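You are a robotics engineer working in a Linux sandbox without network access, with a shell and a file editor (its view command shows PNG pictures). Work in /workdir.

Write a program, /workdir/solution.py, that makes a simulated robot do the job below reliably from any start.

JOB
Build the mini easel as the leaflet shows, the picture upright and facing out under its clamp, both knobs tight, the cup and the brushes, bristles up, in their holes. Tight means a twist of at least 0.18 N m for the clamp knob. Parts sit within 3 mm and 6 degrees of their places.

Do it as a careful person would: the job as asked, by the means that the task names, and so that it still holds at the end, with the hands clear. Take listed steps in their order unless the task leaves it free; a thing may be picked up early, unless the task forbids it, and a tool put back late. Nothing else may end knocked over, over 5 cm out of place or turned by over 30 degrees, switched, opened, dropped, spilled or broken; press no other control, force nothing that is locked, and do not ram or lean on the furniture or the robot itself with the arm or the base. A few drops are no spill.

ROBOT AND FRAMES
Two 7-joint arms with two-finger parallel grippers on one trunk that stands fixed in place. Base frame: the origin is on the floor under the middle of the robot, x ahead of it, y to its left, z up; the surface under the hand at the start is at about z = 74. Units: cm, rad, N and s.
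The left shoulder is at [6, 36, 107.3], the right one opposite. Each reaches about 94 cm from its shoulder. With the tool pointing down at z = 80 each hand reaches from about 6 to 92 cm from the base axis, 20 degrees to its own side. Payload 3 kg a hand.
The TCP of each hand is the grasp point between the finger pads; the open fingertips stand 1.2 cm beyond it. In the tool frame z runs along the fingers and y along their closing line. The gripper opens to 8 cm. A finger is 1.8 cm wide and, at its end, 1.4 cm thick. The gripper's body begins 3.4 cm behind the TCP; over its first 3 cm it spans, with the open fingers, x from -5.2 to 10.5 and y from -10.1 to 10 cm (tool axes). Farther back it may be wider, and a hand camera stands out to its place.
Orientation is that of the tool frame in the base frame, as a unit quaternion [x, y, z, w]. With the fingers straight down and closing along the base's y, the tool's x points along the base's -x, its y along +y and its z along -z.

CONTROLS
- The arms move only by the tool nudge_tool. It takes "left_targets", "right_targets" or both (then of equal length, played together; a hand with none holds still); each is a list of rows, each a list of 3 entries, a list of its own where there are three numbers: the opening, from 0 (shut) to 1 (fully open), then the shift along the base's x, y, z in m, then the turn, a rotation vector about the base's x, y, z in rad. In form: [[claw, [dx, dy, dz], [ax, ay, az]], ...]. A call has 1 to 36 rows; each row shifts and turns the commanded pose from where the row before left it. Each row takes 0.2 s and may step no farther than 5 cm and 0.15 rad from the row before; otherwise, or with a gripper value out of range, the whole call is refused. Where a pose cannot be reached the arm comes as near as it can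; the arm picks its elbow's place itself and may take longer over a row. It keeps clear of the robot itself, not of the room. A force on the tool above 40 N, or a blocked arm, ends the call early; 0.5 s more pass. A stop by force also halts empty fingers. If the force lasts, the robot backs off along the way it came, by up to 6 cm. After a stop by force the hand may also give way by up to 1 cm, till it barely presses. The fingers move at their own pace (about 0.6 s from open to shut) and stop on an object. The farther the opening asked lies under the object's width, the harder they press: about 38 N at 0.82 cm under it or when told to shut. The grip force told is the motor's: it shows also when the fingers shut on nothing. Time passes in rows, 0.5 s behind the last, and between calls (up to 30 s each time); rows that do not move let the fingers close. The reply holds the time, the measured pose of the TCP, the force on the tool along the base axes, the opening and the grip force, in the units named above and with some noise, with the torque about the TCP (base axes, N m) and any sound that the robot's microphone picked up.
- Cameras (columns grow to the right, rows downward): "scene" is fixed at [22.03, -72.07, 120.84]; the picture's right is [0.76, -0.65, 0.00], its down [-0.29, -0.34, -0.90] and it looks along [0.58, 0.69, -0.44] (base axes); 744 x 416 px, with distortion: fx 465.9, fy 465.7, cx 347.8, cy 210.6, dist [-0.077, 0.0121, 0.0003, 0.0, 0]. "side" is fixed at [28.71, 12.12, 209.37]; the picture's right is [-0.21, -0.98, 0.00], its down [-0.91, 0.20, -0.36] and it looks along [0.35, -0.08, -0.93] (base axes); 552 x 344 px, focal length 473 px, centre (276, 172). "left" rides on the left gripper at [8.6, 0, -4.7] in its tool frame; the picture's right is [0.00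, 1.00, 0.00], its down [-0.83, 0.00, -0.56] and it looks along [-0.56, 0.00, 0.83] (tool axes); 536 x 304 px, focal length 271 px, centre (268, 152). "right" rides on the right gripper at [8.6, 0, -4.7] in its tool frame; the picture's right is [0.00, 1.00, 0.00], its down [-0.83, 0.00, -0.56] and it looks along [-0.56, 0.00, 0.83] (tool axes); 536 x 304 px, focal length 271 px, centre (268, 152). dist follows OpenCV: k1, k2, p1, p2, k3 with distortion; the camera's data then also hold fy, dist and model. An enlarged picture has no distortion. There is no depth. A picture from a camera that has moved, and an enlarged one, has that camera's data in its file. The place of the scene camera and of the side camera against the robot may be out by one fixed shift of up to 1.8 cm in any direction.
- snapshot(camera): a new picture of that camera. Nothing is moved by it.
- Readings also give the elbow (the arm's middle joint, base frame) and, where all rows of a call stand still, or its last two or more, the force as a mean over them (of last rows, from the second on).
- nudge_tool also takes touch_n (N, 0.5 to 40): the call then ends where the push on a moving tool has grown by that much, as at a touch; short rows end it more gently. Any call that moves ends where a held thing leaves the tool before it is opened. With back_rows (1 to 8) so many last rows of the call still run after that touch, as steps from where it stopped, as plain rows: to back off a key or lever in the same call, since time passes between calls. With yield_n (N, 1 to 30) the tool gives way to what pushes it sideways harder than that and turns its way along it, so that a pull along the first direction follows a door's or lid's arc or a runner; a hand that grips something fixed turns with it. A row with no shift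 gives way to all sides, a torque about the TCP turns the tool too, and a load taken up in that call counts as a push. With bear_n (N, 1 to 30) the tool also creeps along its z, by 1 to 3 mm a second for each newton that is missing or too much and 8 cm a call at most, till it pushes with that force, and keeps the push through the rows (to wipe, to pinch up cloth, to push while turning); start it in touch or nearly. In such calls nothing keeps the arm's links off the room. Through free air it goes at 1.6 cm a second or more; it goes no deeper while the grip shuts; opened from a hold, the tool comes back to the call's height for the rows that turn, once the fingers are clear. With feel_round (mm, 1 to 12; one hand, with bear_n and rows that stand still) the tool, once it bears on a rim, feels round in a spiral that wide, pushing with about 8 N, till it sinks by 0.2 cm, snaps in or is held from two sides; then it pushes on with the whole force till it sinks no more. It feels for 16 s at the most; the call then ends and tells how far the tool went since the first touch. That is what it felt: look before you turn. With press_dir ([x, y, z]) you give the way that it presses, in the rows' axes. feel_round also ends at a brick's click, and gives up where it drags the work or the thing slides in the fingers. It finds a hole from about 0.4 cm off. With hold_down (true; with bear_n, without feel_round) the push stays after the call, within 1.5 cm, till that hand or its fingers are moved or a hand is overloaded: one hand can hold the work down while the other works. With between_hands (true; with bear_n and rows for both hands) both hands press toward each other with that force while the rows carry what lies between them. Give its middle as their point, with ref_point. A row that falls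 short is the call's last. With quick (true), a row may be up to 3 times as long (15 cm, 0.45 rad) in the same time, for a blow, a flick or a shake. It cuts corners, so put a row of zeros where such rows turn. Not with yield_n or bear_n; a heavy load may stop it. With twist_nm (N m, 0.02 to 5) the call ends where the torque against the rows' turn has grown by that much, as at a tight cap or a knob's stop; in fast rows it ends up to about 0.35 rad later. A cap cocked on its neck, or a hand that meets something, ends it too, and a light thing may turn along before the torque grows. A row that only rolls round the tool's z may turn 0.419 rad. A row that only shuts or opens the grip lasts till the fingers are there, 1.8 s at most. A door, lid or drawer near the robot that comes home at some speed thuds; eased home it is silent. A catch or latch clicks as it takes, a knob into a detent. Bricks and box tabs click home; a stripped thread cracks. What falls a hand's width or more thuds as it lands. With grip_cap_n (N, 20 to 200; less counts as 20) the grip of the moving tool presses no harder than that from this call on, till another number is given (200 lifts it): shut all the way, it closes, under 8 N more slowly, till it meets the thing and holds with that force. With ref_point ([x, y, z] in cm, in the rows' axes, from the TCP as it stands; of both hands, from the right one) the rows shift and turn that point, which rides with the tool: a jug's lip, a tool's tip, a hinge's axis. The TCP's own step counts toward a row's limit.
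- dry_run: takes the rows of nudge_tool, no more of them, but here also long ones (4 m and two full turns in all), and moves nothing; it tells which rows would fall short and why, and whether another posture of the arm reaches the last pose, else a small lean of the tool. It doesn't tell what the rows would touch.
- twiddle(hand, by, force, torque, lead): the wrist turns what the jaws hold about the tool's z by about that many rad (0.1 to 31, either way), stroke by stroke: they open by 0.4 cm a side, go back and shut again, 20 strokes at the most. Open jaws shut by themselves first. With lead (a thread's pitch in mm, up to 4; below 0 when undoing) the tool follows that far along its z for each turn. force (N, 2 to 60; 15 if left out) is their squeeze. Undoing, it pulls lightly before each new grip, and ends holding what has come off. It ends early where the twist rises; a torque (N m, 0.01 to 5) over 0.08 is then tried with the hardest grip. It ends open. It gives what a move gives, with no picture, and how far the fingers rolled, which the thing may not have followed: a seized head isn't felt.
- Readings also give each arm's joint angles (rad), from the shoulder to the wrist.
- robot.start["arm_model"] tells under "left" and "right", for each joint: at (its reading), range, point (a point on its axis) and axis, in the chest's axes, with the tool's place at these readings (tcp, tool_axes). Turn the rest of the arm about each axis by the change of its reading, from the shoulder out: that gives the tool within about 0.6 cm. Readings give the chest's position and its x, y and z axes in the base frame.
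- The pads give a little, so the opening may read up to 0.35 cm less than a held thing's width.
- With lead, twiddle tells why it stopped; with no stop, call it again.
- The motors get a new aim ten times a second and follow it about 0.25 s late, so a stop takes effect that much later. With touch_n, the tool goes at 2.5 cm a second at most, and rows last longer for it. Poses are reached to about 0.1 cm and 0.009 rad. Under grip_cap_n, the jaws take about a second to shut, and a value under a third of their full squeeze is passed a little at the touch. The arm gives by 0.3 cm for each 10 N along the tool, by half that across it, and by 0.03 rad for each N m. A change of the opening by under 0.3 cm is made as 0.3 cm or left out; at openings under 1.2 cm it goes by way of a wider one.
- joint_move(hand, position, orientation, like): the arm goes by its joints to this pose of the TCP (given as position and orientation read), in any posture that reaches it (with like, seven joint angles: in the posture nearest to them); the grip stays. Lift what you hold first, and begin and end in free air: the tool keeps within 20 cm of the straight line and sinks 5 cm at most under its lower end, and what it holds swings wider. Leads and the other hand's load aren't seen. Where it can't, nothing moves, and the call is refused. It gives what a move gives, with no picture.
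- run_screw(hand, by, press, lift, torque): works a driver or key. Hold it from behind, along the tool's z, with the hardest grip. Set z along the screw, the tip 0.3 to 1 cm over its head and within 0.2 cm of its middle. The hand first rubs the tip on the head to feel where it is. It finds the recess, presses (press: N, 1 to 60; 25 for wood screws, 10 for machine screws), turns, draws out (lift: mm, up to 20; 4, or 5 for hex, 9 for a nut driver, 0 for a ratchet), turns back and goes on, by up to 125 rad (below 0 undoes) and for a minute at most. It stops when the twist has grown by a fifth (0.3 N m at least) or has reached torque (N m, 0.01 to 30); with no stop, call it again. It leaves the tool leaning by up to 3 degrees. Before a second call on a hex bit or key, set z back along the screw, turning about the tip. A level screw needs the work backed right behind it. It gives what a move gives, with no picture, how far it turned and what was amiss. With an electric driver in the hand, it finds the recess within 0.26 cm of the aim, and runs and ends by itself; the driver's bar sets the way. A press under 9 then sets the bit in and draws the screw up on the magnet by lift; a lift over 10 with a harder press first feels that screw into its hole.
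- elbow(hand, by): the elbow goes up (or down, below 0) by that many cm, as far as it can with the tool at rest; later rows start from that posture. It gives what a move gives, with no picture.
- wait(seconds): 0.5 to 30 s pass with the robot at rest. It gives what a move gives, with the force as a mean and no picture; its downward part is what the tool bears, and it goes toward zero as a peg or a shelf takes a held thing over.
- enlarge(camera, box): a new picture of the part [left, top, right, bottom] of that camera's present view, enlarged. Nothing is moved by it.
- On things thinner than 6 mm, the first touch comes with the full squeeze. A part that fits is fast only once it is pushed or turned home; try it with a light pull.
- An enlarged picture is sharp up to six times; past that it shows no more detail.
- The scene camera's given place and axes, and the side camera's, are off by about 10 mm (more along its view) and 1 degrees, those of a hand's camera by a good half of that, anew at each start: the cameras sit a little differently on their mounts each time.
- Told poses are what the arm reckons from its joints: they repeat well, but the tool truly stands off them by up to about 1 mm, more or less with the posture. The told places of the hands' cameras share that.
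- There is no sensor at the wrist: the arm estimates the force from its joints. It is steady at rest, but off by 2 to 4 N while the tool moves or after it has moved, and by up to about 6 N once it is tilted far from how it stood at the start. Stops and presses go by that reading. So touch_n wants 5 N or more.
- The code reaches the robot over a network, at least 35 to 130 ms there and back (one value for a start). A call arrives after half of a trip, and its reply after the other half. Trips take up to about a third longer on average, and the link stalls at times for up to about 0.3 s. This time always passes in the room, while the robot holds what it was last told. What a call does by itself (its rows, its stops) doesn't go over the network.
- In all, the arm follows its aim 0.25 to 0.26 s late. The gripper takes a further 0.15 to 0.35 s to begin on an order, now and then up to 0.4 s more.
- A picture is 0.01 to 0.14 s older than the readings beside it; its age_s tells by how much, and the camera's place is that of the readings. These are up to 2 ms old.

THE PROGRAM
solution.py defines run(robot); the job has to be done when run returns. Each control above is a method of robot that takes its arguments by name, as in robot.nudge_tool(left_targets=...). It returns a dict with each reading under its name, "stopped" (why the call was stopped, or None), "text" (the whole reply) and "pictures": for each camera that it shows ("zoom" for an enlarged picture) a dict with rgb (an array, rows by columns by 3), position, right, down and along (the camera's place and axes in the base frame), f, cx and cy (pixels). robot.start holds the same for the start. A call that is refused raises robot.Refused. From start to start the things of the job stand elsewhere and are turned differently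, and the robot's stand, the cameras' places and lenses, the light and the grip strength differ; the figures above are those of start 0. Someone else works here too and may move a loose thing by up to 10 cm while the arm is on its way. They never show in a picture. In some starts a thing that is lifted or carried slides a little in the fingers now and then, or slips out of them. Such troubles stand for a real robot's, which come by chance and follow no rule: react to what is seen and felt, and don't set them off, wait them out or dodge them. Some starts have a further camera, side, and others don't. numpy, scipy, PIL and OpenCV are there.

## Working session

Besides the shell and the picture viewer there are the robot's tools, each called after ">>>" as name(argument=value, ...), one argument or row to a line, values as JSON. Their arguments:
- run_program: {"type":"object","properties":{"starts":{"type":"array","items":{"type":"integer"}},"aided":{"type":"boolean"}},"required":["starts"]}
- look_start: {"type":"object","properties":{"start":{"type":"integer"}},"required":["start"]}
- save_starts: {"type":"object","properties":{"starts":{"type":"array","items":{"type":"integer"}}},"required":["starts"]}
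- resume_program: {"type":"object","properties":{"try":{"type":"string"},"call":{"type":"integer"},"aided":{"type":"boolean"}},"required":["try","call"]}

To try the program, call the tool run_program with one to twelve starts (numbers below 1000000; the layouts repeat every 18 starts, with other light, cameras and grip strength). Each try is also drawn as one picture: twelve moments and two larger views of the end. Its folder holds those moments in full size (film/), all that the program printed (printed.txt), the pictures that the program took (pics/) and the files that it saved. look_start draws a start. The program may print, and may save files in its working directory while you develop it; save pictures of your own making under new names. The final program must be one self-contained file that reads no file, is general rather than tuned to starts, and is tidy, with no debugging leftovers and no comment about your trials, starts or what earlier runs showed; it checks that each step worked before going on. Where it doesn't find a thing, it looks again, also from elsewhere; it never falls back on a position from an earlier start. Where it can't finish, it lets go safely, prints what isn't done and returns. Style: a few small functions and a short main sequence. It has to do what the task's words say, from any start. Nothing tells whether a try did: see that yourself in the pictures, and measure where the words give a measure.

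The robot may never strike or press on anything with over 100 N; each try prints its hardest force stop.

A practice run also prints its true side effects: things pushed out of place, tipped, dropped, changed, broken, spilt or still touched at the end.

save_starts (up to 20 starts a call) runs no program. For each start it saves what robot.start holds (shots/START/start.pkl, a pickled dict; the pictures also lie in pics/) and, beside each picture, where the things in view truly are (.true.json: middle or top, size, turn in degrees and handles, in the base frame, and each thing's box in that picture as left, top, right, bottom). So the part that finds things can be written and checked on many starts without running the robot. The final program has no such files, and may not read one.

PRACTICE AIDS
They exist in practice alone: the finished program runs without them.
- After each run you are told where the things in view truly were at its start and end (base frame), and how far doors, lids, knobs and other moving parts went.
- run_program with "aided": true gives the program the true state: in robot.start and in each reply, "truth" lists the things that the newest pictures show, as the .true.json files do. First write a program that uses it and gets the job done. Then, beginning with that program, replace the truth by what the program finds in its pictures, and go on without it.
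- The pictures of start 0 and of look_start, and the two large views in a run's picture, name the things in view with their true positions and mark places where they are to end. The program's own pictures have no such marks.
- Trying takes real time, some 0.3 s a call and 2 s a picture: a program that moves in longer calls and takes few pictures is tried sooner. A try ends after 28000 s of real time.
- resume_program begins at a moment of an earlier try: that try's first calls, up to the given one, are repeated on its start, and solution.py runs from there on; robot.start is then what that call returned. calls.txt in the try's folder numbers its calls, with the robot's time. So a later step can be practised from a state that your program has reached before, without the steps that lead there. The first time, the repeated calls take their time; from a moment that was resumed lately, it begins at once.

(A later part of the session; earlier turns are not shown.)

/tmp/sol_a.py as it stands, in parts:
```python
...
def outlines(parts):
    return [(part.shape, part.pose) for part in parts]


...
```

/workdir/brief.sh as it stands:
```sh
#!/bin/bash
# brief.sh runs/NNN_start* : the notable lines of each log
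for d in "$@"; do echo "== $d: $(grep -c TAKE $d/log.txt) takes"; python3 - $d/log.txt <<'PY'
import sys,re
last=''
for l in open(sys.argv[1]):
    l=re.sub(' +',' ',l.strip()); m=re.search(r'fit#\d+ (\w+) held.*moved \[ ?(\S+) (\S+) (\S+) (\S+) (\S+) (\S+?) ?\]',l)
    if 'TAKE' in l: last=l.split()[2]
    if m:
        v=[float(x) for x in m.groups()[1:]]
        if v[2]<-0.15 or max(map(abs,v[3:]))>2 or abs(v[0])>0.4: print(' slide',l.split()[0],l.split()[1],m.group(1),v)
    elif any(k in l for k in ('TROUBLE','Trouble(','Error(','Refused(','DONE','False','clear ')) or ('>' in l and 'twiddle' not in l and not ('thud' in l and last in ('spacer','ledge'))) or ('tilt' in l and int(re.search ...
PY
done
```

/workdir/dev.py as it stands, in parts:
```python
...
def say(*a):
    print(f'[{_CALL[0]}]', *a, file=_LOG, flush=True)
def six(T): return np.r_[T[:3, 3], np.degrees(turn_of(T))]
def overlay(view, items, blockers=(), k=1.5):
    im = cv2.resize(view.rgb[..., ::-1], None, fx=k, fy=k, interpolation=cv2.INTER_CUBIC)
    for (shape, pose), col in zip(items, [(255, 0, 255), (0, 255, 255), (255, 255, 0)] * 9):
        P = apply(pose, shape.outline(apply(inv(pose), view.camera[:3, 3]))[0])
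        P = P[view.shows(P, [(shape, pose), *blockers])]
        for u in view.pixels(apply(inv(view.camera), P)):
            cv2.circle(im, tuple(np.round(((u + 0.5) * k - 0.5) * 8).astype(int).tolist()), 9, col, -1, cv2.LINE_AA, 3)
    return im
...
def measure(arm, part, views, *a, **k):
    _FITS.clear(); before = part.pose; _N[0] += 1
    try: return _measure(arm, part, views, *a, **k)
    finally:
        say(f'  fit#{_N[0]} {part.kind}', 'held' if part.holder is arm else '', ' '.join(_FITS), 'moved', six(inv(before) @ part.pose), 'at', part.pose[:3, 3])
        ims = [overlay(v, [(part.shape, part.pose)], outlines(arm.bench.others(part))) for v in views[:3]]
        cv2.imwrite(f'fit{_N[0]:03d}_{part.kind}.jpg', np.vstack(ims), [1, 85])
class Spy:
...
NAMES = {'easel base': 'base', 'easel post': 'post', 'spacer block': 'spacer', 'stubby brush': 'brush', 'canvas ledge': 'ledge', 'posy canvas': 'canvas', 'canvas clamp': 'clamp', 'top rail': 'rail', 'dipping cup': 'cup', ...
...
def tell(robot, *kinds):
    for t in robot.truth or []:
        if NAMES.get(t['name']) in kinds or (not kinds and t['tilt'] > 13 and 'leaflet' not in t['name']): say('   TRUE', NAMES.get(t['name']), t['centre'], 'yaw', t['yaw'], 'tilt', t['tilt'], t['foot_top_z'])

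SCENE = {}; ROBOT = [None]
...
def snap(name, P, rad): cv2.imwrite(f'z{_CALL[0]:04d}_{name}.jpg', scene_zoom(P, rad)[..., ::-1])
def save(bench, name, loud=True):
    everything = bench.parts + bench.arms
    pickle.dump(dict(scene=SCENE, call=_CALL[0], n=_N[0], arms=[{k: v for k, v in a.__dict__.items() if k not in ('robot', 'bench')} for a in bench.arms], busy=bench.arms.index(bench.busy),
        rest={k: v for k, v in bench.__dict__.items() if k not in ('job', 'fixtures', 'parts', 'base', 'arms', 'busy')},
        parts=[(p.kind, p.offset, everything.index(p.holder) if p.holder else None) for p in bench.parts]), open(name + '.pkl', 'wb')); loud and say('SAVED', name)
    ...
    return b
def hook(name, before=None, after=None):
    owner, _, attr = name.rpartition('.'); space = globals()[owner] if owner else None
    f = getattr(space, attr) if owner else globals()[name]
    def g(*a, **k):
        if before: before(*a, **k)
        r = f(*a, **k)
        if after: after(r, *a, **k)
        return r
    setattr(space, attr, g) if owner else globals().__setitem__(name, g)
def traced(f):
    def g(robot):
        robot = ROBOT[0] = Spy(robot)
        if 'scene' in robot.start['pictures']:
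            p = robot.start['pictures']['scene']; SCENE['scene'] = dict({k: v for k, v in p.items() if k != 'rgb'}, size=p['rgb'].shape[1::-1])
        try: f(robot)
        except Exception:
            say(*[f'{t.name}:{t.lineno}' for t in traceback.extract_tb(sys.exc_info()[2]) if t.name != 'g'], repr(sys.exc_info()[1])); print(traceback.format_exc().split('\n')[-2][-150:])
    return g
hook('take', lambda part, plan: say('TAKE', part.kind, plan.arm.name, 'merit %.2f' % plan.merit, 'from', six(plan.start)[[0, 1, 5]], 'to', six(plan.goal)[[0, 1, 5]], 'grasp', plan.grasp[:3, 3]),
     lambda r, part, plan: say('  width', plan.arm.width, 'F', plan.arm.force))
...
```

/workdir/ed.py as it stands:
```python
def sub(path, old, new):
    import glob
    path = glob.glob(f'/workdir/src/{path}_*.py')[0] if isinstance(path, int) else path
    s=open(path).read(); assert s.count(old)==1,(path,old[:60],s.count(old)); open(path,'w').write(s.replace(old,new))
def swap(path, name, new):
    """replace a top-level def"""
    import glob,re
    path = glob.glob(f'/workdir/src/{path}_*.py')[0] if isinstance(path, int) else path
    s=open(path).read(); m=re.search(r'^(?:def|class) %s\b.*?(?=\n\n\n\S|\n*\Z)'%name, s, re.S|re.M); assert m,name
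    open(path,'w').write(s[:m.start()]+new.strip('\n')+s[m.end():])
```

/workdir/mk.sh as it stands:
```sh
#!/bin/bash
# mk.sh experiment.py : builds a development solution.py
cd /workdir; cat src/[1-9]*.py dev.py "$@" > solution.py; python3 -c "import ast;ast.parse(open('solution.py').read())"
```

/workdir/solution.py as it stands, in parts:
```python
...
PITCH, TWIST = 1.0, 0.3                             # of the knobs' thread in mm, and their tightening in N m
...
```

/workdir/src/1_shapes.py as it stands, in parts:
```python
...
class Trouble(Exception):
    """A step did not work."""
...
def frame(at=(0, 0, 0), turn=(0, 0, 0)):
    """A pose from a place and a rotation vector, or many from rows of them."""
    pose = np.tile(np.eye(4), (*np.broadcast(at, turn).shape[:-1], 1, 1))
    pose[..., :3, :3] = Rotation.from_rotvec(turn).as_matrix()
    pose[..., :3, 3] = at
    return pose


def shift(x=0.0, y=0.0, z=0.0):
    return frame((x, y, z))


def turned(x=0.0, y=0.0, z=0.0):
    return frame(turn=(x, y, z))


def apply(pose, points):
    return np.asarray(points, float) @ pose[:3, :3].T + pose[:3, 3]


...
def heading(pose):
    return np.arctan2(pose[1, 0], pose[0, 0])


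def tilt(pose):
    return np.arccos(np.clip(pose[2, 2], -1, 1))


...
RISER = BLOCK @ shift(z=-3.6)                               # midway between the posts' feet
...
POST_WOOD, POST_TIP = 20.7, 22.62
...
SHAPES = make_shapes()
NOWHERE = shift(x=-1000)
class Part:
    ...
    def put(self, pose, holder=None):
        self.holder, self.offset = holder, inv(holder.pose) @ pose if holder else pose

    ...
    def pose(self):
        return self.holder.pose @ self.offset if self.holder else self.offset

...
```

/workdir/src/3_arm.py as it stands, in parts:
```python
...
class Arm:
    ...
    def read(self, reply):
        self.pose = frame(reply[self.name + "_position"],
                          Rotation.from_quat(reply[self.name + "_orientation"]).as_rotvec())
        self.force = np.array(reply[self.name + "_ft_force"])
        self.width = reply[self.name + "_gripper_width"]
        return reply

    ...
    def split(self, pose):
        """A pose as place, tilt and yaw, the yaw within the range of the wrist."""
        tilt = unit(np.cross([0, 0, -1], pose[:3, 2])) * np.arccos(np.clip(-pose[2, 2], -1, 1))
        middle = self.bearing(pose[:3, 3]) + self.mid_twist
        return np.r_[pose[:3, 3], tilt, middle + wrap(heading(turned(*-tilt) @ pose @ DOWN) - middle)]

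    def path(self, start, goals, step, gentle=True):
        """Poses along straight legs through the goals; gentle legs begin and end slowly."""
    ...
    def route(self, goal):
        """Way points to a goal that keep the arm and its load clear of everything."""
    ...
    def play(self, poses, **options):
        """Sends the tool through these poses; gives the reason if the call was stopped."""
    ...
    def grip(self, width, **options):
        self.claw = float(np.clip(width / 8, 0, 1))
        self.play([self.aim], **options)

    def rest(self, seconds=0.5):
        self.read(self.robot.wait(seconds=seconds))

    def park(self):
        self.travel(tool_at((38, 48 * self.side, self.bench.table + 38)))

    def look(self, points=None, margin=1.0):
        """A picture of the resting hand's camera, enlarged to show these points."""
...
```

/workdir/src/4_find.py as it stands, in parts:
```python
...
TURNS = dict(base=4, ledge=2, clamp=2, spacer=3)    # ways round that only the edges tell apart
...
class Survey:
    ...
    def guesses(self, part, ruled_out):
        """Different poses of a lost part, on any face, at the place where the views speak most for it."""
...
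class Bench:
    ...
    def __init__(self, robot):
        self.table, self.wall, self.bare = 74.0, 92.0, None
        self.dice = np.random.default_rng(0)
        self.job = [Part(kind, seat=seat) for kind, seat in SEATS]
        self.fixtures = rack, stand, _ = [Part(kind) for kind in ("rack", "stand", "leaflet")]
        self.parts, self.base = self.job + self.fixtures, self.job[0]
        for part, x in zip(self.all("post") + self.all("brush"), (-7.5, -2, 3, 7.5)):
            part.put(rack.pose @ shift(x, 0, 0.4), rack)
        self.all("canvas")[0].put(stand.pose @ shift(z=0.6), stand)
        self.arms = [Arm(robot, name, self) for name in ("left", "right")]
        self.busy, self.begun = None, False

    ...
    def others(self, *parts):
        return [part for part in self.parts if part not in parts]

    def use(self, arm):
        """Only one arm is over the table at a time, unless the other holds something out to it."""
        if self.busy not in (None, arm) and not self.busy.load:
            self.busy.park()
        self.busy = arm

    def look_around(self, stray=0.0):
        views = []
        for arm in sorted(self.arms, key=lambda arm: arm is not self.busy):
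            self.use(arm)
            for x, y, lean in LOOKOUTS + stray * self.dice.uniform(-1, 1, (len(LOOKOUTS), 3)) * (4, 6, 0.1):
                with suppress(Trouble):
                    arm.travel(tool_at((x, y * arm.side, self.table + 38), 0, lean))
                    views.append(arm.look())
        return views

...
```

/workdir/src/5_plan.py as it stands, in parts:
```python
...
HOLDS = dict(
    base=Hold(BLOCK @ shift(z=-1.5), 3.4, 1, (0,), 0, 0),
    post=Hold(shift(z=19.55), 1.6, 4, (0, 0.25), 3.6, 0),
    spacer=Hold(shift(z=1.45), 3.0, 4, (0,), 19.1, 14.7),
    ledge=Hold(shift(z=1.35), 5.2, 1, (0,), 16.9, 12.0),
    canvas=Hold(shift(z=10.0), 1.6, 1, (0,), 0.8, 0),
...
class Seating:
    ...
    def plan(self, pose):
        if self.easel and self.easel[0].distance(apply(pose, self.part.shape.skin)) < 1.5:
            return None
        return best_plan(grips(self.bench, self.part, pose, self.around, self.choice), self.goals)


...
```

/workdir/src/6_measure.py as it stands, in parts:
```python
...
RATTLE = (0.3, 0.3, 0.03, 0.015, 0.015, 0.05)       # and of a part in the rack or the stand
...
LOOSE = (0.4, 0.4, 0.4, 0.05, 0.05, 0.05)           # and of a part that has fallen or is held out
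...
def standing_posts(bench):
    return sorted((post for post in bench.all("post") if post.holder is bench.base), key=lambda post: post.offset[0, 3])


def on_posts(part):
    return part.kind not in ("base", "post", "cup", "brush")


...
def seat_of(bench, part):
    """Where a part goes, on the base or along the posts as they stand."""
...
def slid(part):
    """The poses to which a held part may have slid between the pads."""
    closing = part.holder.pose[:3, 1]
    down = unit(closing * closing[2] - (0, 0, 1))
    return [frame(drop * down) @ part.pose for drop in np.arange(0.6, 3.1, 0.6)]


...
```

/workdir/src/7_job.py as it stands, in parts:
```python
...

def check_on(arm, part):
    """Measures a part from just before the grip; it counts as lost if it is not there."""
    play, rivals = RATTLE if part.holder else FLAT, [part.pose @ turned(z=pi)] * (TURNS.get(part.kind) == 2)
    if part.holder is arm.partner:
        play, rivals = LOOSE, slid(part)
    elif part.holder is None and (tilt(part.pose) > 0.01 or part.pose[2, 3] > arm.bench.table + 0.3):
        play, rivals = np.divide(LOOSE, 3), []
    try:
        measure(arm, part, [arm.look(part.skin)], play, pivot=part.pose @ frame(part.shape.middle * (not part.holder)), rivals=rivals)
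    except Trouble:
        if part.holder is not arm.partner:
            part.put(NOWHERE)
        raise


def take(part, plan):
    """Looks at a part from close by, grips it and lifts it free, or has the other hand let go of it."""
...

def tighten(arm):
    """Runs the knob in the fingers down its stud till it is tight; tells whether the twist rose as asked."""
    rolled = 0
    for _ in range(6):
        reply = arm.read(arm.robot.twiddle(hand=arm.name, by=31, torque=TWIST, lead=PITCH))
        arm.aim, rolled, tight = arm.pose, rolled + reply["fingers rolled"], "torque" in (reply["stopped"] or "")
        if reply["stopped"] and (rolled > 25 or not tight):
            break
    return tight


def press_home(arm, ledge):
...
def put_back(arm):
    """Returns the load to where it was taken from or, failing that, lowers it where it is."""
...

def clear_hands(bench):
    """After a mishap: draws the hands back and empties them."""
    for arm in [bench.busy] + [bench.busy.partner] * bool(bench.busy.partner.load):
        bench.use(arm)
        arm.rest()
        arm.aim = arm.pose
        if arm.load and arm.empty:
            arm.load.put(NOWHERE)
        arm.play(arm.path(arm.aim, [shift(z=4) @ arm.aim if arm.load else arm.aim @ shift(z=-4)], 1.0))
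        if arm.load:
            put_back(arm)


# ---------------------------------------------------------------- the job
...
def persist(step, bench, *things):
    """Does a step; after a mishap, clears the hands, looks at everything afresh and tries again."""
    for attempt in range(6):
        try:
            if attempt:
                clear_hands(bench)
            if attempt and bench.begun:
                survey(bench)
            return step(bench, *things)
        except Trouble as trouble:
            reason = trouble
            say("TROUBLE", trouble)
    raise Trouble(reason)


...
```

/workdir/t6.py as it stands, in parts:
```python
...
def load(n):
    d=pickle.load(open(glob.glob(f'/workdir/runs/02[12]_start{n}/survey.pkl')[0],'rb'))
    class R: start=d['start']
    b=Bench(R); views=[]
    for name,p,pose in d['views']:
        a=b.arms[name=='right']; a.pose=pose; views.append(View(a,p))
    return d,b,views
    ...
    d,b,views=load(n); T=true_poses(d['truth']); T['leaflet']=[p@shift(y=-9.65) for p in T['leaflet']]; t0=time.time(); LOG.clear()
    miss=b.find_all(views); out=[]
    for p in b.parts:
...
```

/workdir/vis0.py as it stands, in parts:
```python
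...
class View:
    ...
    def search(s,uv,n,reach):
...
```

```bash
cd /workdir && python3 - <<'E'
from ed import *
sub(4,'self.busy, self.begun = None, False','self.busy, self.begun = self.arms[0], False')
sub(4,'if self.busy not in (None, arm) and not self.busy.load:','if self.busy is not arm and not self.busy.load:')
sub(4,'for arm in sorted(self.arms, key=lambda arm: arm is not self.busy):','for arm in (self.busy, self.busy.partner):')
swap(7,'check_on','''
def check_on(arm, part):
    """Measures a part from just before the grip; it counts as lost if it is not there."""
    views, middle = [arm.look(part.skin)], part.pose @ frame(part.shape.middle)
    if part.holder is arm.partner:
        return measure(arm, part, views, LOOSE, pivot=middle, rivals=slid(part))
    try:
        if part.holder:
            return measure(arm, part, views, RATTLE)
        if tilt(part.pose) > 0.01:
            return measure(arm, part, views, np.divide(LOOSE, 3), pivot=middle)
        return measure(arm, part, views, rivals=[part.pose @ turned(z=pi)] * (TURNS.get(part.kind) == 2))
    except Trouble:
        part.put(NOWHERE)
        raise
''')
swap(7,'clear_hands','''
def clear_hands(bench):
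    """After a mishap: draws the hands back, empties and parks them."""
    for arm in sorted(bench.arms, key=lambda arm: arm.load is not None):
        arm.rest()
        arm.aim = arm.pose
        if arm.load and arm.empty:
            arm.load.put(NOWHERE)
        arm.play(arm.path(arm.aim, [shift(z=4) @ arm.aim if arm.load else arm.aim @ shift(z=-4)], 1.0))
        if arm.load:
            put_back(arm)
        arm.park()
''')
swap(7,'tighten','''
def tighten(arm):
    """Runs the knob in the fingers down its stud; tells whether the twist rose as asked at the end of the thread."""
    rolled = 0
    for _ in range(6):
        reply = arm.read(arm.robot.twiddle(hand=arm.name, by=31, torque=TWIST, lead=PITCH))
        arm.aim, rolled, stopped = arm.pose, rolled + reply["fingers rolled"], reply["stopped"] or ""
        if "nothing" in stopped or "torque" in stopped and rolled > 25:
            break
    return "torque" in stopped
''')
sub(7,'''        except Trouble as trouble:
            reason = trouble
            say("TROUBLE", trouble)''','''        except (Trouble, bench.busy.robot.Refused) as trouble:
            reason = trouble
            print(f"Trying again: {reason}.")''')
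s=open('dev.py').read()
a=s.index('def save('); b=s.index('def hook(')
s=s[:a]+'''class Packer(pickle.Pickler):
    def persistent_id(s, o):
        if isinstance(o, type) and o.__name__ in ('Bench', 'Arm', 'Part', 'View', 'Shape', 'Plan'): return ('g', o.__name__)
        if o is NOWHERE: return ('g', 'NOWHERE')
        if isinstance(o, Spy): return ('robot', 0)
        if isinstance(o, Shape): return next((('shape', k) for k, v in SHAPES.items() if v is o), None)
        if isinstance(o, np.ndarray) and o.ndim == 3 and o.dtype == 'f4' and o.shape[2] == 3 and o.size > 99999: return ('none', 0)
class Unpacker(pickle.Unpickler):
    def persistent_load(s, p): return globals()[p[1]] if p[0] == 'g' else ROBOT[0] if p[0] == 'robot' else SHAPES[p[1]] if p[0] == 'shape' else None
def save(bench, name, loud=True, **more):
    with open(name + '.pkl', 'wb') as f: Packer(f).dump(dict(scene=SCENE, call=_CALL[0], n=_N[0], bench=bench, truth=ROBOT[0].truth, **more))
    loud and say('SAVED', name)
def unpack(path):
    d = Unpacker(open(path, 'rb')).load()
    for v in d.get('views', ()): v.image = cv2.GaussianBlur(np.sqrt(v.rgb.astype('f4') / 255), (0, 0), 0.7)
    return d
def restore(robot, path):
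    ROBOT[0] = robot; d = unpack(path); SCENE.update(d['scene']); _CALL[0], _N[0] = d['call'], d['n']
    return d['bench']
'''+s[b:]
a=s.index("hook('take', lambda part, plan: say(")
s=s[:a]+'''def print(*a): say('PRINT', *a)
def state(p): return '%s at %s tilt %.0f' % (p.kind, p.middle, np.degrees(tilt(p.pose)))
def near_truth(p):
    ts = [t for t in ROBOT[0].truth or [] if NAMES.get(t['name']) == p.kind]
    return [(t['centre'], t['tilt']) for t in sorted(ts, key=lambda t: norm(p.middle - t['centre']))[:1 + (p.offset is NOWHERE)]]
hook('take', lambda part, plan: say('TAKE', part.kind, plan.arm.name, 'merit %.2f' % plan.merit, 'from', plan.start[:2, 3], 'tilt %.0f' % np.degrees(tilt(plan.start)), 'to', plan.goal[:3, 3], 'tilt %.0f' % np.degrees(tilt(plan.goal)), 'tool z', (plan.start @ plan.grasp)[:3, 2], (plan.goal @ plan.grasp)[:3, 2]),
     lambda r, part, plan: say('  width', plan.arm.width, 'F', plan.arm.force))
hook('calibrate', None, lambda r, arm, parts: say('  mount', arm.name, six(inv(arm.told_mount) @ arm.mount)))
hook('Arm.bring', None, lambda r, arm, seat, *a: say('  bring', 'TOUCH' if r else '', six(inv(seat) @ arm.load.pose), 'F', arm.force))
hook('Bench.find_all', None, lambda r, b, v: say('found', [(p.kind, *p.pose[:2, 3].round(1).tolist(), round(np.degrees(heading(p.pose)))) for p in b.parts if p.holder is None], 'missing', [p.kind for p in b.missing]))
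hook('sight', None, lambda r, arm, part, reach: on_posts(part) and say('  tips', *[apply(inv(RISER) @ p.offset, (0, 0, POST_TIP)) for p in standing_posts(arm.bench)]))
hook('take', lambda part, plan: save(plan.arm.bench, 't%d' % _CALL[0], False))
hook('place_base', lambda b: save(b, 's0'))
hook('install', lambda b, part: save(b, 's%d_%d' % (b.job.index(part), _CALL[0])), lambda r, b, part: ('scene' in SCENE and snap(part.kind, apply(b.base.pose, (0, 2, 13)), 15), tell(ROBOT[0], part.kind)))
hook('seated', None, lambda r, arm, part: say('  SEATED', part.kind, r))
hook('clear_hands', lambda b: (save(b, 'c%d' % _CALL[0]), say('  clear', [(a.load and a.load.kind, a.width) for a in b.arms], b.busy.pose[:3, 3]), snap('trouble', b.busy.pose[:3, 3] * (1, 1, 0) + (0, 0, 85), 25)))
hook('threaded', None, lambda r, arm: say('  THREADED', r))
hook('hunt', lambda b, part, views: save(b, 'h%d' % _CALL[0], False, part=part, views=views))
hook('hand_over', None, lambda r, b, part: say('  HANDOVER', r is not None))
hook('let_go', lambda arm, pose, holder=None: isinstance(holder, Arm) and snap('handover', arm.pose[:3, 3], 25))
_VIEWS = []
hook('views_around', None, lambda r, *a: _VIEWS.__setitem__(slice(None), r))
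def inspected(r, b, part, guesses):
    say('INSPECT', len(guesses), 'guesses', len(_VIEWS), 'views', apply(guesses[0], part.shape.middle), '->', state(part), near_truth(part), 'fits', sorted(_FITS[-5:])[::-1]); _FITS.clear()
    save(b, 'i%d' % _CALL[0], False, part=part, views=_VIEWS, guesses=guesses)
    if _VIEWS: cv2.imwrite(f'i{_CALL[0]:04d}_{part.kind}.jpg', np.vstack([overlay(v, [(part.shape, guesses[0] if part.offset is NOWHERE else part.pose)], outlines(b.others(part)), 1) for v in _VIEWS[:3]]), [1, 85])
hook('inspect', None, inspected)
'''
s=s.replace("print(traceback.format_exc().split('\\n')[-2][-150:])","sys.stdout.write(traceback.format_exc().split('\\n')[-2][-150:])")
open('dev.py','w').write(s)
open('x17.py','w').write('''
# practice: the fingers let chosen parts fall once, somewhere on the way to the seat
import os
_dice = np.random.default_rng(int.from_bytes(os.urandom(4), 'big')) if not globals().get('SEED') else np.random.default_rng(SEED)
KINDS = globals().get('KINDS', ('post', 'spacer', 'ledge', 'clamp', 'rail', 'knob', 'cup', 'brush')); CHANCE = globals().get('CHANCE', 0.5); _DONE = set()
_insert = insert
def insert(arm, twin):
    part = arm.load
    if part.kind in KINDS and id(part) not in _DONE:
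        _DONE.add(id(part))
        if _dice.random() < CHANCE:
            goal = seat_of(arm.bench, part) @ shift(z=HOLDS[part.kind].entry + 2) @ twin @ inv(part.offset)
            poses = arm.path(arm.aim, arm.route(goal), 3.0); k = _dice.integers(1, len(poses))
            arm.play(poses[:k]); say('DROP', state(part))
            arm.claw = (arm.width + 1.2) / 8; arm.play(poses[k:k + 3]); arm.rest(); arm.grip(0)
            raise Trouble('practice drop')
    return _insert(arm, twin)
run = traced(run)
''')
open('brief.sh','w').write('''#!/bin/bash
# brief.sh runs/NNN_start* : the notable lines of each log
for d in "$@"; do echo "== $d: $(grep -c TAKE $d/log.txt) takes, $(tail -1 $d/calls.txt)"; python3 - $d/log.txt <<'PY'
import sys,re
last=''
for l in open(sys.argv[1]):
    l=re.sub(' +',' ',l.strip()); m=re.search(r'fit#\\d+ (\\w+) held.*moved \\[ ?(\\S+) (\\S+) (\\S+) (\\S+) (\\S+) (\\S+?) ?\\]',l)
    if 'TAKE' in l: last=l.split()[2]
    if m:
        v=[float(x) for x in m.groups()[1:]]
        if v[2]<-0.3 or max(map(abs,v[3:]))>3 or abs(v[0])>0.5: print('  slide',l.split()[0],l.split()[1],m.group(1),v)
    elif 'practice drop' in l: pass
    elif any(k in l for k in ('PRINT','Trouble(','Error(','Refused(','False','DROP','INSPECT')) or (' > ' in l and 'twiddle' not in l and 'thud' not in l) or ('TAKE' in l and int(re.search(r'tilt (\\d+)',l).group(1))>13): print(' ',l[:230])
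PY
done
''')
E
./mk.sh x0.py; sed -i 's/miss=b.find_all(views)/b.find_all(views); miss=b.missing/' t6.py; (time python3 t8.py 18 19 20 21) 2>&1 | cut -c1-260; python3 t6.py 18 | cut -c1-300
```

```text
Traceback (most recent call last):
  File "/workdir/t8.py", line 28, in <module>
    print(n,'%.0f/%.0fs'%(t1-t0,time.time()-t1),site[:2,3],' '.join(out))
    ~~~~~^^^^^^^^^^^^^^^^^^^^^^^^^^^^^^^^^^^^^^^^^^^^^^^^^^^^^^^^^^^^^^^^
  File "<string>", line 1653, in print
  File "<string>", line 1566, in say
TypeError: print() got an unexpected keyword argument 'file'

real	0m25.016s
user	0m23.237s
sys	0m0.183sTraceback (most recent call last):
  File "/workdir/t6.py", line 17, in <module>
    b.find_all(views); miss=b.missing; out=[]
    ~~~~~~~~~~^^^^^^^
  File "<string>", line 1641, in g
  File "<string>", line 1662, in <lambda>
  File "<string>", line 1566, in say
TypeError: print() got an unexpected keyword argument 'file'
```

```bash
cd /workdir && python3 - <<'E'
from ed import *
sub('dev.py',"def print(*a): say('PRINT', *a)\n","")
sub('dev.py',"    print(f'[{_CALL[0]}]', *a, file=_LOG, flush=True)","    _print(f'[{_CALL[0]}]', *a, file=_LOG, flush=True)\n_print = print")
sub('dev.py',"        robot = ROBOT[0] = Spy(robot)\n","        robot = ROBOT[0] = Spy(robot); globals()['print'] = lambda *a: say('PRINT', *a)\n")
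E
./mk.sh x0.py; (time python3 t8.py 18 19 20 21) 2>&1 | cut -c1-260 & python3 t6.py 18 | cut -c1-300; wait
```

```text
18 20s w114 bl0.21 [] bas 90/47 0.6 -0|spa 98/96 0.9 1|spa 92/77 0.4 1|led 90/60 0.7 -0|can 0 0.6 0|cla 85/76 0.7 -0|rai 81 0.2 0|kno 98/93 0.7 0|kno 93 0.9 0|cup 80 0.5 0|rac 87 0.4 0|sta 71 0.6 0|lea 85/54 0.7 0
18 23/4s [58.  4.] spacer>(50,44) knob>(66,48) | baL0.6 poL0.9 poL0.9 spL0.6 spL0.6 leL0.7 caR0.5 clR0.6 raR0.5 knL0.8 knR0.6 cuL0.8 brL0.8 brL0.5
19 30/4s [58.  0.] spacer>(54,36) cup>(66,-52) | baR1.0 poL0.9 poL0.9 spL0.6 spL0.5 leL0.8 caR0.6 clR0.7 raL0.8 knL0.8 knR0.8 cuR0.8 brL0.8 brL0.4
20 20/7s [58.  4.] cup>(34,52)* knob>(78,32) knob>(58,-40) | baL1.0 poL0.9 poL1.0 spL0.6 spL0.7 leL0.4 caR0.6 clL0.8 raL0.9 knL0.8 knR0.8 cuL0.6 brL0.9 brL0.5
21 22/4s [58. -8.] knob>(38,-12) | baL1.0 poL0.7 poL0.9 spR0.7 spR0.5 leL0.4 caR0.6 clR0.7 raR0.7 knR0.8 knR0.7 cuR0.8 brL0.9 brR0.6

real	1m55.390s
user	1m40.148s
sys	0m3.846s
```

```bash
cd /workdir && ./mk.sh x17.py
```

```text
(no output)
```

>>> run_program(
  starts=[3,8,14,15],
  aided=true,
)

```text
start 3: the program ran to its end; ended at 1586 s after 1077 calls; force stops 0; side effects: none; picture: runs/041_start3/film.png
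truly, at the start (base frame, cm): easel base middle [62.2, -11.7, 76.7], turned 16.0 degrees; easel post middle [66.1, 27.4, 85.7], turned -88.0 degrees; spacer block middle [39.3, 19.2, 75.1], turned -116.0 degrees; stubby brush middle [66.4, 16.9, 81.1], turned -88.0 degrees; easel post middle [66.3, 21.9, 85.7], turned -88.0 degrees; spacer block middle [44.0, 8.9, 75.1], turned 153.0 degrees; stubby brush middle [66.6, 12.4, 81.1], turned -88.0 degrees; canvas ledge middle [44.4, 34.7, 74.9], turned -96.0 degrees; posy canvas middle [68.6, -36.6, 80.1], turned -94.0 degrees; canvas clamp middle [56.9, -34.8, 74.8], turned -93.0 degrees; top rail middle [40.2, -33.8, 74.6], turned 71.0 degrees; dipping cup middle [44.4, -0.2, 76.4], turned -89.0 degrees; clamp knob middle [82.1, -4.9, 74.9], turned 96.0 degrees; clamp knob middle [49.7, 10.1, 74.9], turned 83.0 degrees; parts holder middle [66.4, 19.9, 75.5], turned -88.0 degrees; canvas holder middle [68.6, -36.6, 75.3], turned -94.0 degrees
truly, at the end (base frame, cm): easel base middle [58.2, -8.0, 76.7], turned -91.0 degrees; easel post middle [49.9, 28.2, 75.9], turned -110.0 degrees; spacer block middle [39.3, 19.2, 75.1], turned -116.0 degrees; stubby brush middle [66.4, 16.9, 81.1], turned -88.0 degrees; easel post middle [66.3, 21.9, 85.7], turned -88.0 degrees; spacer block middle [44.0, 8.9, 75.1], turned 153.0 degrees; stubby brush middle [66.6, 12.4, 81.1], turned -88.0 degrees; canvas ledge middle [44.4, 34.7, 74.9], turned -96.0 degrees; posy canvas middle [68.6, -36.6, 80.1], turned -94.0 degrees; canvas clamp middle [56.9, -34.8, 74.8], turned -93.0 degrees; top rail middle [40.2, -33.8, 74.6], turned 71.0 degrees; dipping cup middle [44.4, -0.2, 76.4], turned -89.0 degrees; clamp knob middle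 [38.0, -12.0, 74.9], turned -55.0 degrees; clamp knob middle [49.7, 10.1, 74.9], turned 83.0 degrees

start 8: the program ran to its end; ended at 1583 s after 1088 calls; force stops 0; side effects: none; picture: runs/041_start8/film.png
truly, at the start (base frame, cm): easel base middle [64.3, -7.5, 76.7], turned -21.0 degrees; easel post middle [73.6, 23.7, 85.7], turned -61.0 degrees; spacer block middle [38.5, 5.8, 75.1], turned 176.0 degrees; stubby brush middle [78.6, 14.5, 81.1], turned -61.0 degrees; easel post middle [76.2, 18.9, 85.7], turned -61.0 degrees; spacer block middle [48.3, -7.9, 75.1], turned 99.0 degrees; stubby brush middle [80.7, 10.5, 81.1], turned -61.0 degrees; canvas ledge middle [56.7, 16.9, 74.9], turned 136.0 degrees; posy canvas middle [67.6, -33.0, 80.1], turned -99.0 degrees; canvas clamp middle [57.7, -32.6, 74.8], turned 90.0 degrees; top rail middle [44.1, -33.2, 74.6], turned -131.0 degrees; dipping cup middle [39.3, -6.2, 76.4], turned 100.0 degrees; clamp knob middle [53.1, 31.6, 74.9], turned 68.0 degrees; clamp knob middle [43.0, -16.7, 74.9], turned -144.0 degrees; parts holder middle [77.2, 17.1, 75.5], turned -61.0 degrees; canvas holder middle [67.6, -33.0, 75.3], turned -99.0 degrees
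truly, at the end (base frame, cm): easel base middle [57.8, -4.1, 76.7], turned -90.0 degrees; easel post middle [72.8, 22.4, 88.3], turned -63.0 degrees; spacer block middle [38.5, 5.8, 75.1], turned 176.0 degrees; stubby brush middle [78.6, 14.5, 81.1], turned -61.0 degrees; easel post middle [76.2, 18.9, 85.7], turned -61.0 degrees; spacer block middle [50.0, -51.9, 75.1], turned -135.0 degrees; stubby brush middle [80.7, 10.5, 81.1], turned -61.0 degrees; canvas ledge middle [56.7, 16.9, 74.9], turned 136.0 degrees; posy canvas middle [67.6, -33.0, 80.1], turned -99.0 degrees; canvas clamp middle [57.7, -32.6, 74.8], turned 90.0 degrees; top rail middle [44.1, -33.2, 74.6], turned -131.0 degrees; dipping cup middle [39.3, -6.2, 76.4], turned 100.0 degrees; clamp knob middle [53.1, 31.6, 74.9], turned 68.0 degrees; clamp knob middle [43.0, -16.7, 74.9], turned -144.0 degrees

start 14: the program ran to its end; ended at 1018 s after 612 calls; force stops 0; side effects: none; picture: runs/041_start14/film.png
truly, at the start (base frame, cm): easel base middle [77.1, 6.3, 76.7], turned -136.0 degrees; easel post middle [78.1, 39.7, 85.7], turned -104.0 degrees; spacer block middle [49.4, 17.6, 75.1], turned 13.0 degrees; stubby brush middle [75.5, 29.5, 81.1], turned -104.0 degrees; easel post middle [76.7, 34.3, 85.7], turned -104.0 degrees; spacer block middle [48.9, 40.4, 75.1], turned -58.0 degrees; stubby brush middle [74.4, 25.1, 81.1], turned -104.0 degrees; canvas ledge middle [64.6, 31.7, 74.9], turned 95.0 degrees; posy canvas middle [82.1, -18.6, 80.1], turned -105.0 degrees; canvas clamp middle [72.4, -24.6, 74.8], turned -90.0 degrees; top rail middle [61.8, -30.3, 74.6], turned -110.0 degrees; dipping cup middle [49.8, -1.0, 76.4], turned 63.0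 degrees; clamp knob middle [54.9, 13.1, 74.9], turned 145.0 degrees; clamp knob middle [60.4, 2.5, 74.9], turned -165.0 degrees; parts holder middle [76.2, 32.4, 75.5], turned -104.0 degrees; canvas holder middle [82.1, -18.6, 75.3], turned -105.0 degrees
truly, at the end (base frame, cm): easel base middle [45.9, -8.0, 76.6], turned -90.0 degrees; easel post middle [52.5, 34.3, 76.2], turned -135.0 degrees; spacer block middle [49.4, 17.6, 75.1], turned 13.0 degrees; stubby brush middle [75.5, 29.5, 81.1], turned -104.0 degrees; easel post middle [76.7, 34.3, 85.7], turned -104.0 degrees; spacer block middle [48.6, 40.7, 75.1], turned -58.0 degrees; stubby brush middle [74.4, 25.1, 81.1], turned -104.0 degrees; canvas ledge middle [64.0, 37.9, 74.9], turned 95.0 degrees; posy canvas middle [82.1, -18.6, 80.1], turned -105.0 degrees; canvas clamp middle [73.8, -44.1, 74.8], turned -135.0 degrees; top rail middle [61.8, -30.3, 74.6], turned -110.0 degrees; dipping cup middle [50.0, -47.9, 76.4], turned -7.0 degrees; clamp knob middle [54.9, 13.1, 74.9], turned 145.0 degrees; clamp knob middle [49.8, -28.1, 74.9], turned -163.0 degrees
Refused: -576.8664175461627 is not a number from 0 to 744

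start 15: the program ran to its end; ended at 1664 s after 1085 calls; force stops 0; side effects: none; picture: runs/041_start15/film.png
truly, at the start (base frame, cm): easel base middle [65.7, 6.6, 76.7], turned 79.0 degrees; easel post middle [59.9, 39.0, 85.7], turned -67.0 degrees; spacer block middle [45.7, -4.5, 75.1], turned -20.0 degrees; stubby brush middle [64.0, 29.3, 81.1], turned -67.0 degrees; easel post middle [62.1, 33.9, 85.7], turned -67.0 degrees; spacer block middle [51.5, 15.0, 75.1], turned 6.0 degrees; stubby brush middle [65.8, 25.2, 81.1], turned -67.0 degrees; canvas ledge middle [40.9, 36.4, 74.9], turned 96.0 degrees; posy canvas middle [67.3, -21.7, 80.1], turned -114.0 degrees; canvas clamp middle [52.9, -22.7, 74.8], turned 108.0 degrees; top rail middle [40.8, -26.1, 74.6], turned -116.0 degrees; dipping cup middle [37.2, -6.0, 76.4], turned 176.0 degrees; clamp knob middle [44.2, 1.2, 74.9], turned 131.0 degrees; clamp knob middle [72.4, -9.7, 74.9], turned -115.0 degrees; canvas holder middle [67.3, -21.7, 75.3], turned -114.0 degrees; easel leaflet middle [86.5, -29.4, 87.3], turned -89.0 degrees
truly, at the end (base frame, cm): easel base middle [58.0, -0.2, 76.7], turned -90.0 degrees; easel post middle [66.9, -7.6, 78.2], turned 100.0 degrees; spacer block middle [45.7, -4.5, 75.1], turned -20.0 degrees; stubby brush middle [64.0, 29.3, 81.1], turned -67.0 degrees; easel post middle [62.1, 33.9, 85.7], turned -67.0 degrees; spacer block middle [51.5, 15.0, 75.1], turned 6.0 degrees; stubby brush middle [65.8, 25.2, 81.1], turned -67.0 degrees; canvas ledge middle [40.9, 36.4, 74.9], turned 96.0 degrees; posy canvas middle [67.3, -21.7, 80.1], turned -114.0 degrees; canvas clamp middle [52.9, -22.7, 74.8], turned 108.0 degrees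; top rail middle [40.8, -26.1, 74.6], turned -116.0 degrees; dipping cup middle [37.2, -6.0, 76.4], turned 176.0 degrees; clamp knob middle [44.2, 1.2, 74.9], turned 131.0 degrees; clamp knob middle [65.9, -40.1, 74.9], turned 91.0 degrees
```

```bash
cd /workdir; ./brief.sh runs/041_start3 runs/041_start14 | cut -c1-220 | head -50
```

```text
== runs/041_start3: 3 takes, 1077 1586.2 s wait
  [215] DROP post at [65.46 26.77 91.88] tilt 1
  [279] INSPECT 28 guesses 0 views [97.88 51.87 80.99] -> post at [-1000. 0. 11.36] tilt 0 [([49.9, 28.2, 75.9], 84), ([66.3, 21.9, 85.7], 0)] fits ['0.00/-0', '0.00/-0', '0.00/-0', '0.00/-0', '0.00/-0']
  [282] INSPECT 26 guesses 0 views [97.24 49.49 82.91] -> post at [-1000. 0. 11.36] tilt 0 [([49.9, 28.2, 75.9], 84), ([66.3, 21.9, 85.7], 0)] fits ['0.00/-0', '0.00/-0', '0.00/-0', '0.00/-0', '0.00/-0']
  [284] INSPECT 17 guesses 0 views [97.76 51.41 82.33] -> post at [-1000. 0. 11.36] tilt 0 [([49.9, 28.2, 75.9], 84), ([66.3, 21.9, 85.7], 0)] fits ['0.00/-0', '0.00/-0', '0.00/-0', '0.00/-0', '0.00/-0']
  [338] INSPECT 30 guesses 0 views [101.42 53.76 77.73] -> post at [-1000. 0. 11.36] tilt 0 [([49.9, 28.2, 75.9], 84), ([66.3, 21.9, 85.7], 0)] fits ['0.00/-0', '0.00/-0', '0.00/-0', '0.00/-0', '0.00/-0']
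  [340] INSPECT 12 guesses 0 views [94.54 49.65 84.09] -> post at [-1000. 0. 11.36] tilt 0 [([49.9, 28.2, 75.9], 84), ([66.3, 21.9, 85.7], 0)] fits ['0.00/-0', '0.00/-0', '0.00/-0', '0.00/-0', '0.00/-0']
  [340] INSPECT 17 guesses 0 views [101.18 53.8 76.66] -> post at [-1000. 0. 11.36] tilt 0 [([49.9, 28.2, 75.9], 84), ([66.3, 21.9, 85.7], 0)] fits ['0.00/-0', '0.00/-0', '0.00/-0', '0.00/-0', '0.00/-0']
  [390] INSPECT 21 guesses 0 views [97.38 51.32 82.73] -> post at [-1000. 0. 11.36] tilt 0 [([49.9, 28.2, 75.9], 84), ([66.3, 21.9, 85.7], 0)] fits ['0.00/-0', '0.00/-0', '0.00/-0', '0.00/-0', '0.00/-0']
  [390] INSPECT 22 guesses 0 views [99.27 52. 82.26] -> post at [-1000. 0. 11.36] tilt 0 [([49.9, 28.2, 75.9], 84), ([66.3, 21.9, 85.7], 0)] fits ['0.00/-0', '0.00/-0', '0.00/-0', '0.00/-0', '0.00/-0']
  [393] INSPECT 13 guesses 0 views [93.86 47.51 83.91] -> post at [-1000. 0. 11.36] tilt 0 [([49.9, 28.2, 75.9], 84), ([66.3, 21.9, 85.7], 0)] fits ['0.00/-0', '0.00/-0', '0.00/-0', '0.00/-0', '0.00/-0']
  [393] PRINT Trying again: the post cannot be found.
  [456] INSPECT 28 guesses 0 views [101.85 54.01 79.6 ] -> post at [-1000. 0. 11.36] tilt 0 [([49.9, 28.2, 75.9], 84), ([66.3, 21.9, 85.7], 0)] fits ['0.00/-0', '0.00/-0', '0.00/-0', '0.00/-0', '0.00/-0']
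  [458] INSPECT 25 guesses 0 views [101.13 53.53 76.18] -> post at [-1000. 0. 11.36] tilt 0 [([49.9, 28.2, 75.9], 84), ([66.3, 21.9, 85.7], 0)] fits ['0.00/-0', '0.00/-0', '0.00/-0', '0.00/-0', '0.00/-0']
  [458] INSPECT 23 guesses 0 views [102.14 54.47 76.28] -> post at [-1000. 0. 11.36] tilt 0 [([49.9, 28.2, 75.9], 84), ([66.3, 21.9, 85.7], 0)] fits ['0.00/-0', '0.00/-0', '0.00/-0', '0.00/-0', '0.00/-0']
  [505] INSPECT 13 guesses 0 views [96.45 47.39 84.17] -> post at [-1000. 0. 11.36] tilt 0 [([49.9, 28.2, 75.9], 84), ([66.3, 21.9, 85.7], 0)] fits ['0.00/-0', '0.00/-0', '0.00/-0', '0.00/-0', '0.00/-0']
  [508] INSPECT 12 guesses 0 views [95.69 47.99 84.23] -> post at [-1000. 0. 11.36] tilt 0 [([49.9, 28.2, 75.9], 84), ([66.3, 21.9, 85.7], 0)] fits ['0.00/-0', '0.00/-0', '0.00/-0', '0.00/-0', '0.00/-0']
  [508] INSPECT 20 guesses 0 views [99.43 50.61 81.65] -> post at [-1000. 0. 11.36] tilt 0 [([49.9, 28.2, 75.9], 84), ([66.3, 21.9, 85.7], 0)] fits ['0.00/-0', '0.00/-0', '0.00/-0', '0.00/-0', '0.00/-0']
  [555] INSPECT 19 guesses 0 views [101.07 53.06 77.4 ] -> post at [-1000. 0. 11.36] tilt 0 [([49.9, 28.2, 75.9], 84), ([66.3, 21.9, 85.7], 0)] fits ['0.00/-0', '0.00/-0', '0.00/-0', '0.00/-0', '0.00/-0']
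  [555] INSPECT 15 guesses 0 views [96.44 48.31 84.16] -> post at [-1000. 0. 11.36] tilt 0 [([49.9, 28.2, 75.9], 84), ([66.3, 21.9, 85.7], 0)] fits ['0.00/-0', '0.00/-0', '0.00/-0', '0.00/-0', '0.00/-0']
  [558] INSPECT 10 guesses 0 views [101.14 53.83 76.98] -> post at [-1000. 0. 11.36] tilt 0 [([49.9, 28.2, 75.9], 84), ([66.3, 21.9, 85.7], 0)] fits ['0.00/-0', '0.00/-0', '0.00/-0', '0.00/-0', '0.00/-0']
  [558] PRINT Trying again: the post cannot be found.
  [618] INSPECT 19 guesses 0 views [97.02 50.45 83.98] -> post at [-1000. 0. 11.36] tilt 0 [([49.9, 28.2, 75.9], 84), ([66.3, 21.9, 85.7], 0)] fits ['0.00/-0', '0.00/-0', '0.00/-0', '0.00/-0', '0.00/-0']
  [621] INSPECT 30 guesses 0 views [98.21 50.65 81.53] -> post at [-1000. 0. 11.36] tilt 0 [([49.9, 28.2, 75.9], 84), ([66.3, 21.9, 85.7], 0)] fits ['0.00/-0', '0.00/-0', '0.00/-0', '0.00/-0', '0.00/-0']
  [621] INSPECT 20 guesses 0 views [97.38 50.98 83.31] -> post at [-1000. 0. 11.36] tilt 0 [([49.9, 28.2, 75.9], 84), ([66.3, 21.9, 85.7], 0)] fits ['0.00/-0', '0.00/-0', '0.00/-0', '0.00/-0', '0.00/-0']
  [669] INSPECT 18 guesses 0 views [99.51 51.59 80.76] -> post at [-1000. 0. 11.36] tilt 0 [([49.9, 28.2, 75.9], 84), ([66.3, 21.9, 85.7], 0)] fits ['0.00/-0', '0.00/-0', '0.00/-0', '0.00/-0', '0.00/-0']
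  [669] INSPECT 9 guesses 0 views [96.9 49.64 84.2 ] -> post at [-1000. 0. 11.36] tilt 0 [([49.9, 28.2, 75.9], 84), ([66.3, 21.9, 85.7], 0)] fits ['0.00/-0', '0.00/-0', '0.00/-0', '0.00/-0', '0.00/-0']
  [672] INSPECT 14 guesses 0 views [98.38 50.04 82.57] -> post at [-1000. 0. 11.36] tilt 0 [([49.9, 28.2, 75.9], 84), ([66.3, 21.9, 85.7], 0)] fits ['0.00/-0', '0.00/-0', '0.00/-0', '0.00/-0', '0.00/-0']
  [721] INSPECT 16 guesses 0 views [96.76 50.5 83.74] -> post at [-1000. 0. 11.36] tilt 0 [([49.9, 28.2, 75.9], 84), ([66.3, 21.9, 85.7], 0)] fits ['0.00/-0', '0.00/-0', '0.00/-0', '0.00/-0', '0.00/-0']
  [723] INSPECT 17 guesses 0 views [96.35 50.94 83.22] -> post at [-1000. 0. 11.36] tilt 0 [([49.9, 28.2, 75.9], 84), ([66.3, 21.9, 85.7], 0)] fits ['0.00/-0', '0.00/-0', '0.00/-0', '0.00/-0', '0.00/-0']
  [723] INSPECT 16 guesses 0 views [99.6 52.45 82.59] -> post at [-1000. 0. 11.36] tilt 0 [([49.9, 28.2, 75.9], 84), ([66.3, 21.9, 85.7], 0)] fits ['0.00/-0', '0.00/-0', '0.00/-0', '0.00/-0', '0.00/-0']
  [723] PRINT Trying again: the post cannot be found.
  [783] INSPECT 17 guesses 0 views [98.91 51.31 82.72] -> post at [-1000. 0. 11.36] tilt 0 [([49.9, 28.2, 75.9], 84), ([66.3, 21.9, 85.7], 0)] fits ['0.00/-0', '0.00/-0', '0.00/-0', '0.00/-0', '0.00/-0']
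  [783] INSPECT 30 guesses 0 views [102.88 53.98 78.65] -> post at [-1000. 0. 11.36] tilt 0 [([49.9, 28.2, 75.9], 84), ([66.3, 21.9, 85.7], 0)] fits ['0.00/-0', '0.00/-0', '0.00/-0', '0.00/-0', '0.00/-0']
  [786] INSPECT 12 guesses 0 views [95.93 49.47 82.95] -> post at [-1000. 0. 11.36] tilt 0 [([49.9, 28.2, 75.9], 84), ([66.3, 21.9, 85.7], 0)] fits ['0.00/-0', '0.00/-0', '0.00/-0', '0.00/-0', '0.00/-0']
  [836] INSPECT 16 guesses 0 views [100.21 52.55 78.66] -> post at [-1000. 0. 11.36] tilt 0 [([49.9, 28.2, 75.9], 84), ([66.3, 21.9, 85.7], 0)] fits ['0.00/-0', '0.00/-0', '0.00/-0', '0.00/-0', '0.00/-0']
  [836] INSPECT 13 guesses 0 views [98.71 51.26 81.97] -> post at [-1000. 0. 11.36] tilt 0 [([49.9, 28.2, 75.9], 84), ([66.3, 21.9, 85.7], 0)] fits ['0.00/-0', '0.00/-0', '0.00/-0', '0.00/-0', '0.00/-0']
  [839] INSPECT 17 guesses 0 views [100.08 52.92 78.75] -> post at [-1000. 0. 11.36] tilt 0 [([49.9, 28.2, 75.9], 84), ([66.3, 21.9, 85.7], 0)] fits ['0.00/-0', '0.00/-0', '0.00/-0', '0.00/-0', '0.00/-0']
  [890] INSPECT 29 guesses 0 views [101.37 52.98 79.82] -> post at [-1000. 0. 11.36] tilt 0 [([49.9, 28.2, 75.9], 84), ([66.3, 21.9, 85.7], 0)] fits ['0.00/-0', '0.00/-0', '0.00/-0', '0.00/-0', '0.00/-0']
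  [890] INSPECT 15 guesses 0 views [98.39 51.95 81.69] -> post at [-1000. 0. 11.36] tilt 0 [([49.9, 28.2, 75.9], 84), ([66.3, 21.9, 85.7], 0)] fits ['0.00/-0', '0.00/-0', '0.00/-0', '0.00/-0', '0.00/-0']
  [893] INSPECT 6 guesses 0 views [95.75 48.97 86.21] -> post at [-1000. 0. 11.36] tilt 0 [([49.9, 28.2, 75.9], 84), ([66.3, 21.9, 85.7], 0)] fits ['0.00/-0', '0.00/-0', '0.00/-0', '0.00/-0', '0.00/-0']
  [893] PRINT Trying again: the post cannot be found.
  [956] INSPECT 21 guesses 0 views [98.45 50.77 81.8 ] -> post at [-1000. 0. 11.36] tilt 0 [([49.9, 28.2, 75.9], 84), ([66.3, 21.9, 85.7], 0)] fits ['0.00/-0', '0.00/-0', '0.00/-0', '0.00/-0', '0.00/-0']
  [958] INSPECT 15 guesses 0 views [95.98 50.14 83.81] -> post at [-1000. 0. 11.36] tilt 0 [([49.9, 28.2, 75.9], 84), ([66.3, 21.9, 85.7], 0)] fits ['0.00/-0', '0.00/-0', '0.00/-0', '0.00/-0', '0.00/-0']
  [958] INSPECT 30 guesses 0 views [100.26 52.43 80.28] -> post at [-1000. 0. 11.36] tilt 0 [([49.9, 28.2, 75.9], 84), ([66.3, 21.9, 85.7], 0)] fits ['0.00/-0', '0.00/-0', '0.00/-0', '0.00/-0', '0.00/-0']
  [1010] INSPECT 17 guesses 0 views [95.96 50.65 83.19] -> post at [-1000. 0. 11.36] tilt 0 [([49.9, 28.2, 75.9], 84), ([66.3, 21.9, 85.7], 0)] fits ['0.00/-0', '0.00/-0', '0.00/-0', '0.00/-0', '0.00/-0']
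  [1010] INSPECT 23 guesses 0 views [101.75 53.62 79.14] -> post at [-1000. 0. 11.36] tilt 0 [([49.9, 28.2, 75.9], 84), ([66.3, 21.9, 85.7], 0)] fits ['0.00/-0', '0.00/-0', '0.00/-0', '0.00/-0', '0.00/-0']
  [1012] INSPECT 18 guesses 0 views [103.46 55.88 77.12] -> post at [-1000. 0. 11.36] tilt 0 [([49.9, 28.2, 75.9], 84), ([66.3, 21.9, 85.7], 0)] fits ['0.00/-0', '0.00/-0', '0.00/-0', '0.00/-0', '0.00/-0']
  [1062] INSPECT 30 guesses 0 views [98.54 51.5 83.11] -> post at [-1000. 0. 11.36] tilt 0 [([49.9, 28.2, 75.9], 84), ([66.3, 21.9, 85.7], 0)] fits ['0.00/-0', '0.00/-0', '0.00/-0', '0.00/-0', '0.00/-0']
  [1064] INSPECT 19 guesses 0 views [99.01 52.28 83.4 ] -> post at [-1000. 0. 11.36] tilt 0 [([49.9, 28.2, 75.9], 84), ([66.3, 21.9, 85.7], 0)] fits ['0.00/-0', '0.00/-0', '0.00/-0', '0.00/-0', '0.00/-0']
```

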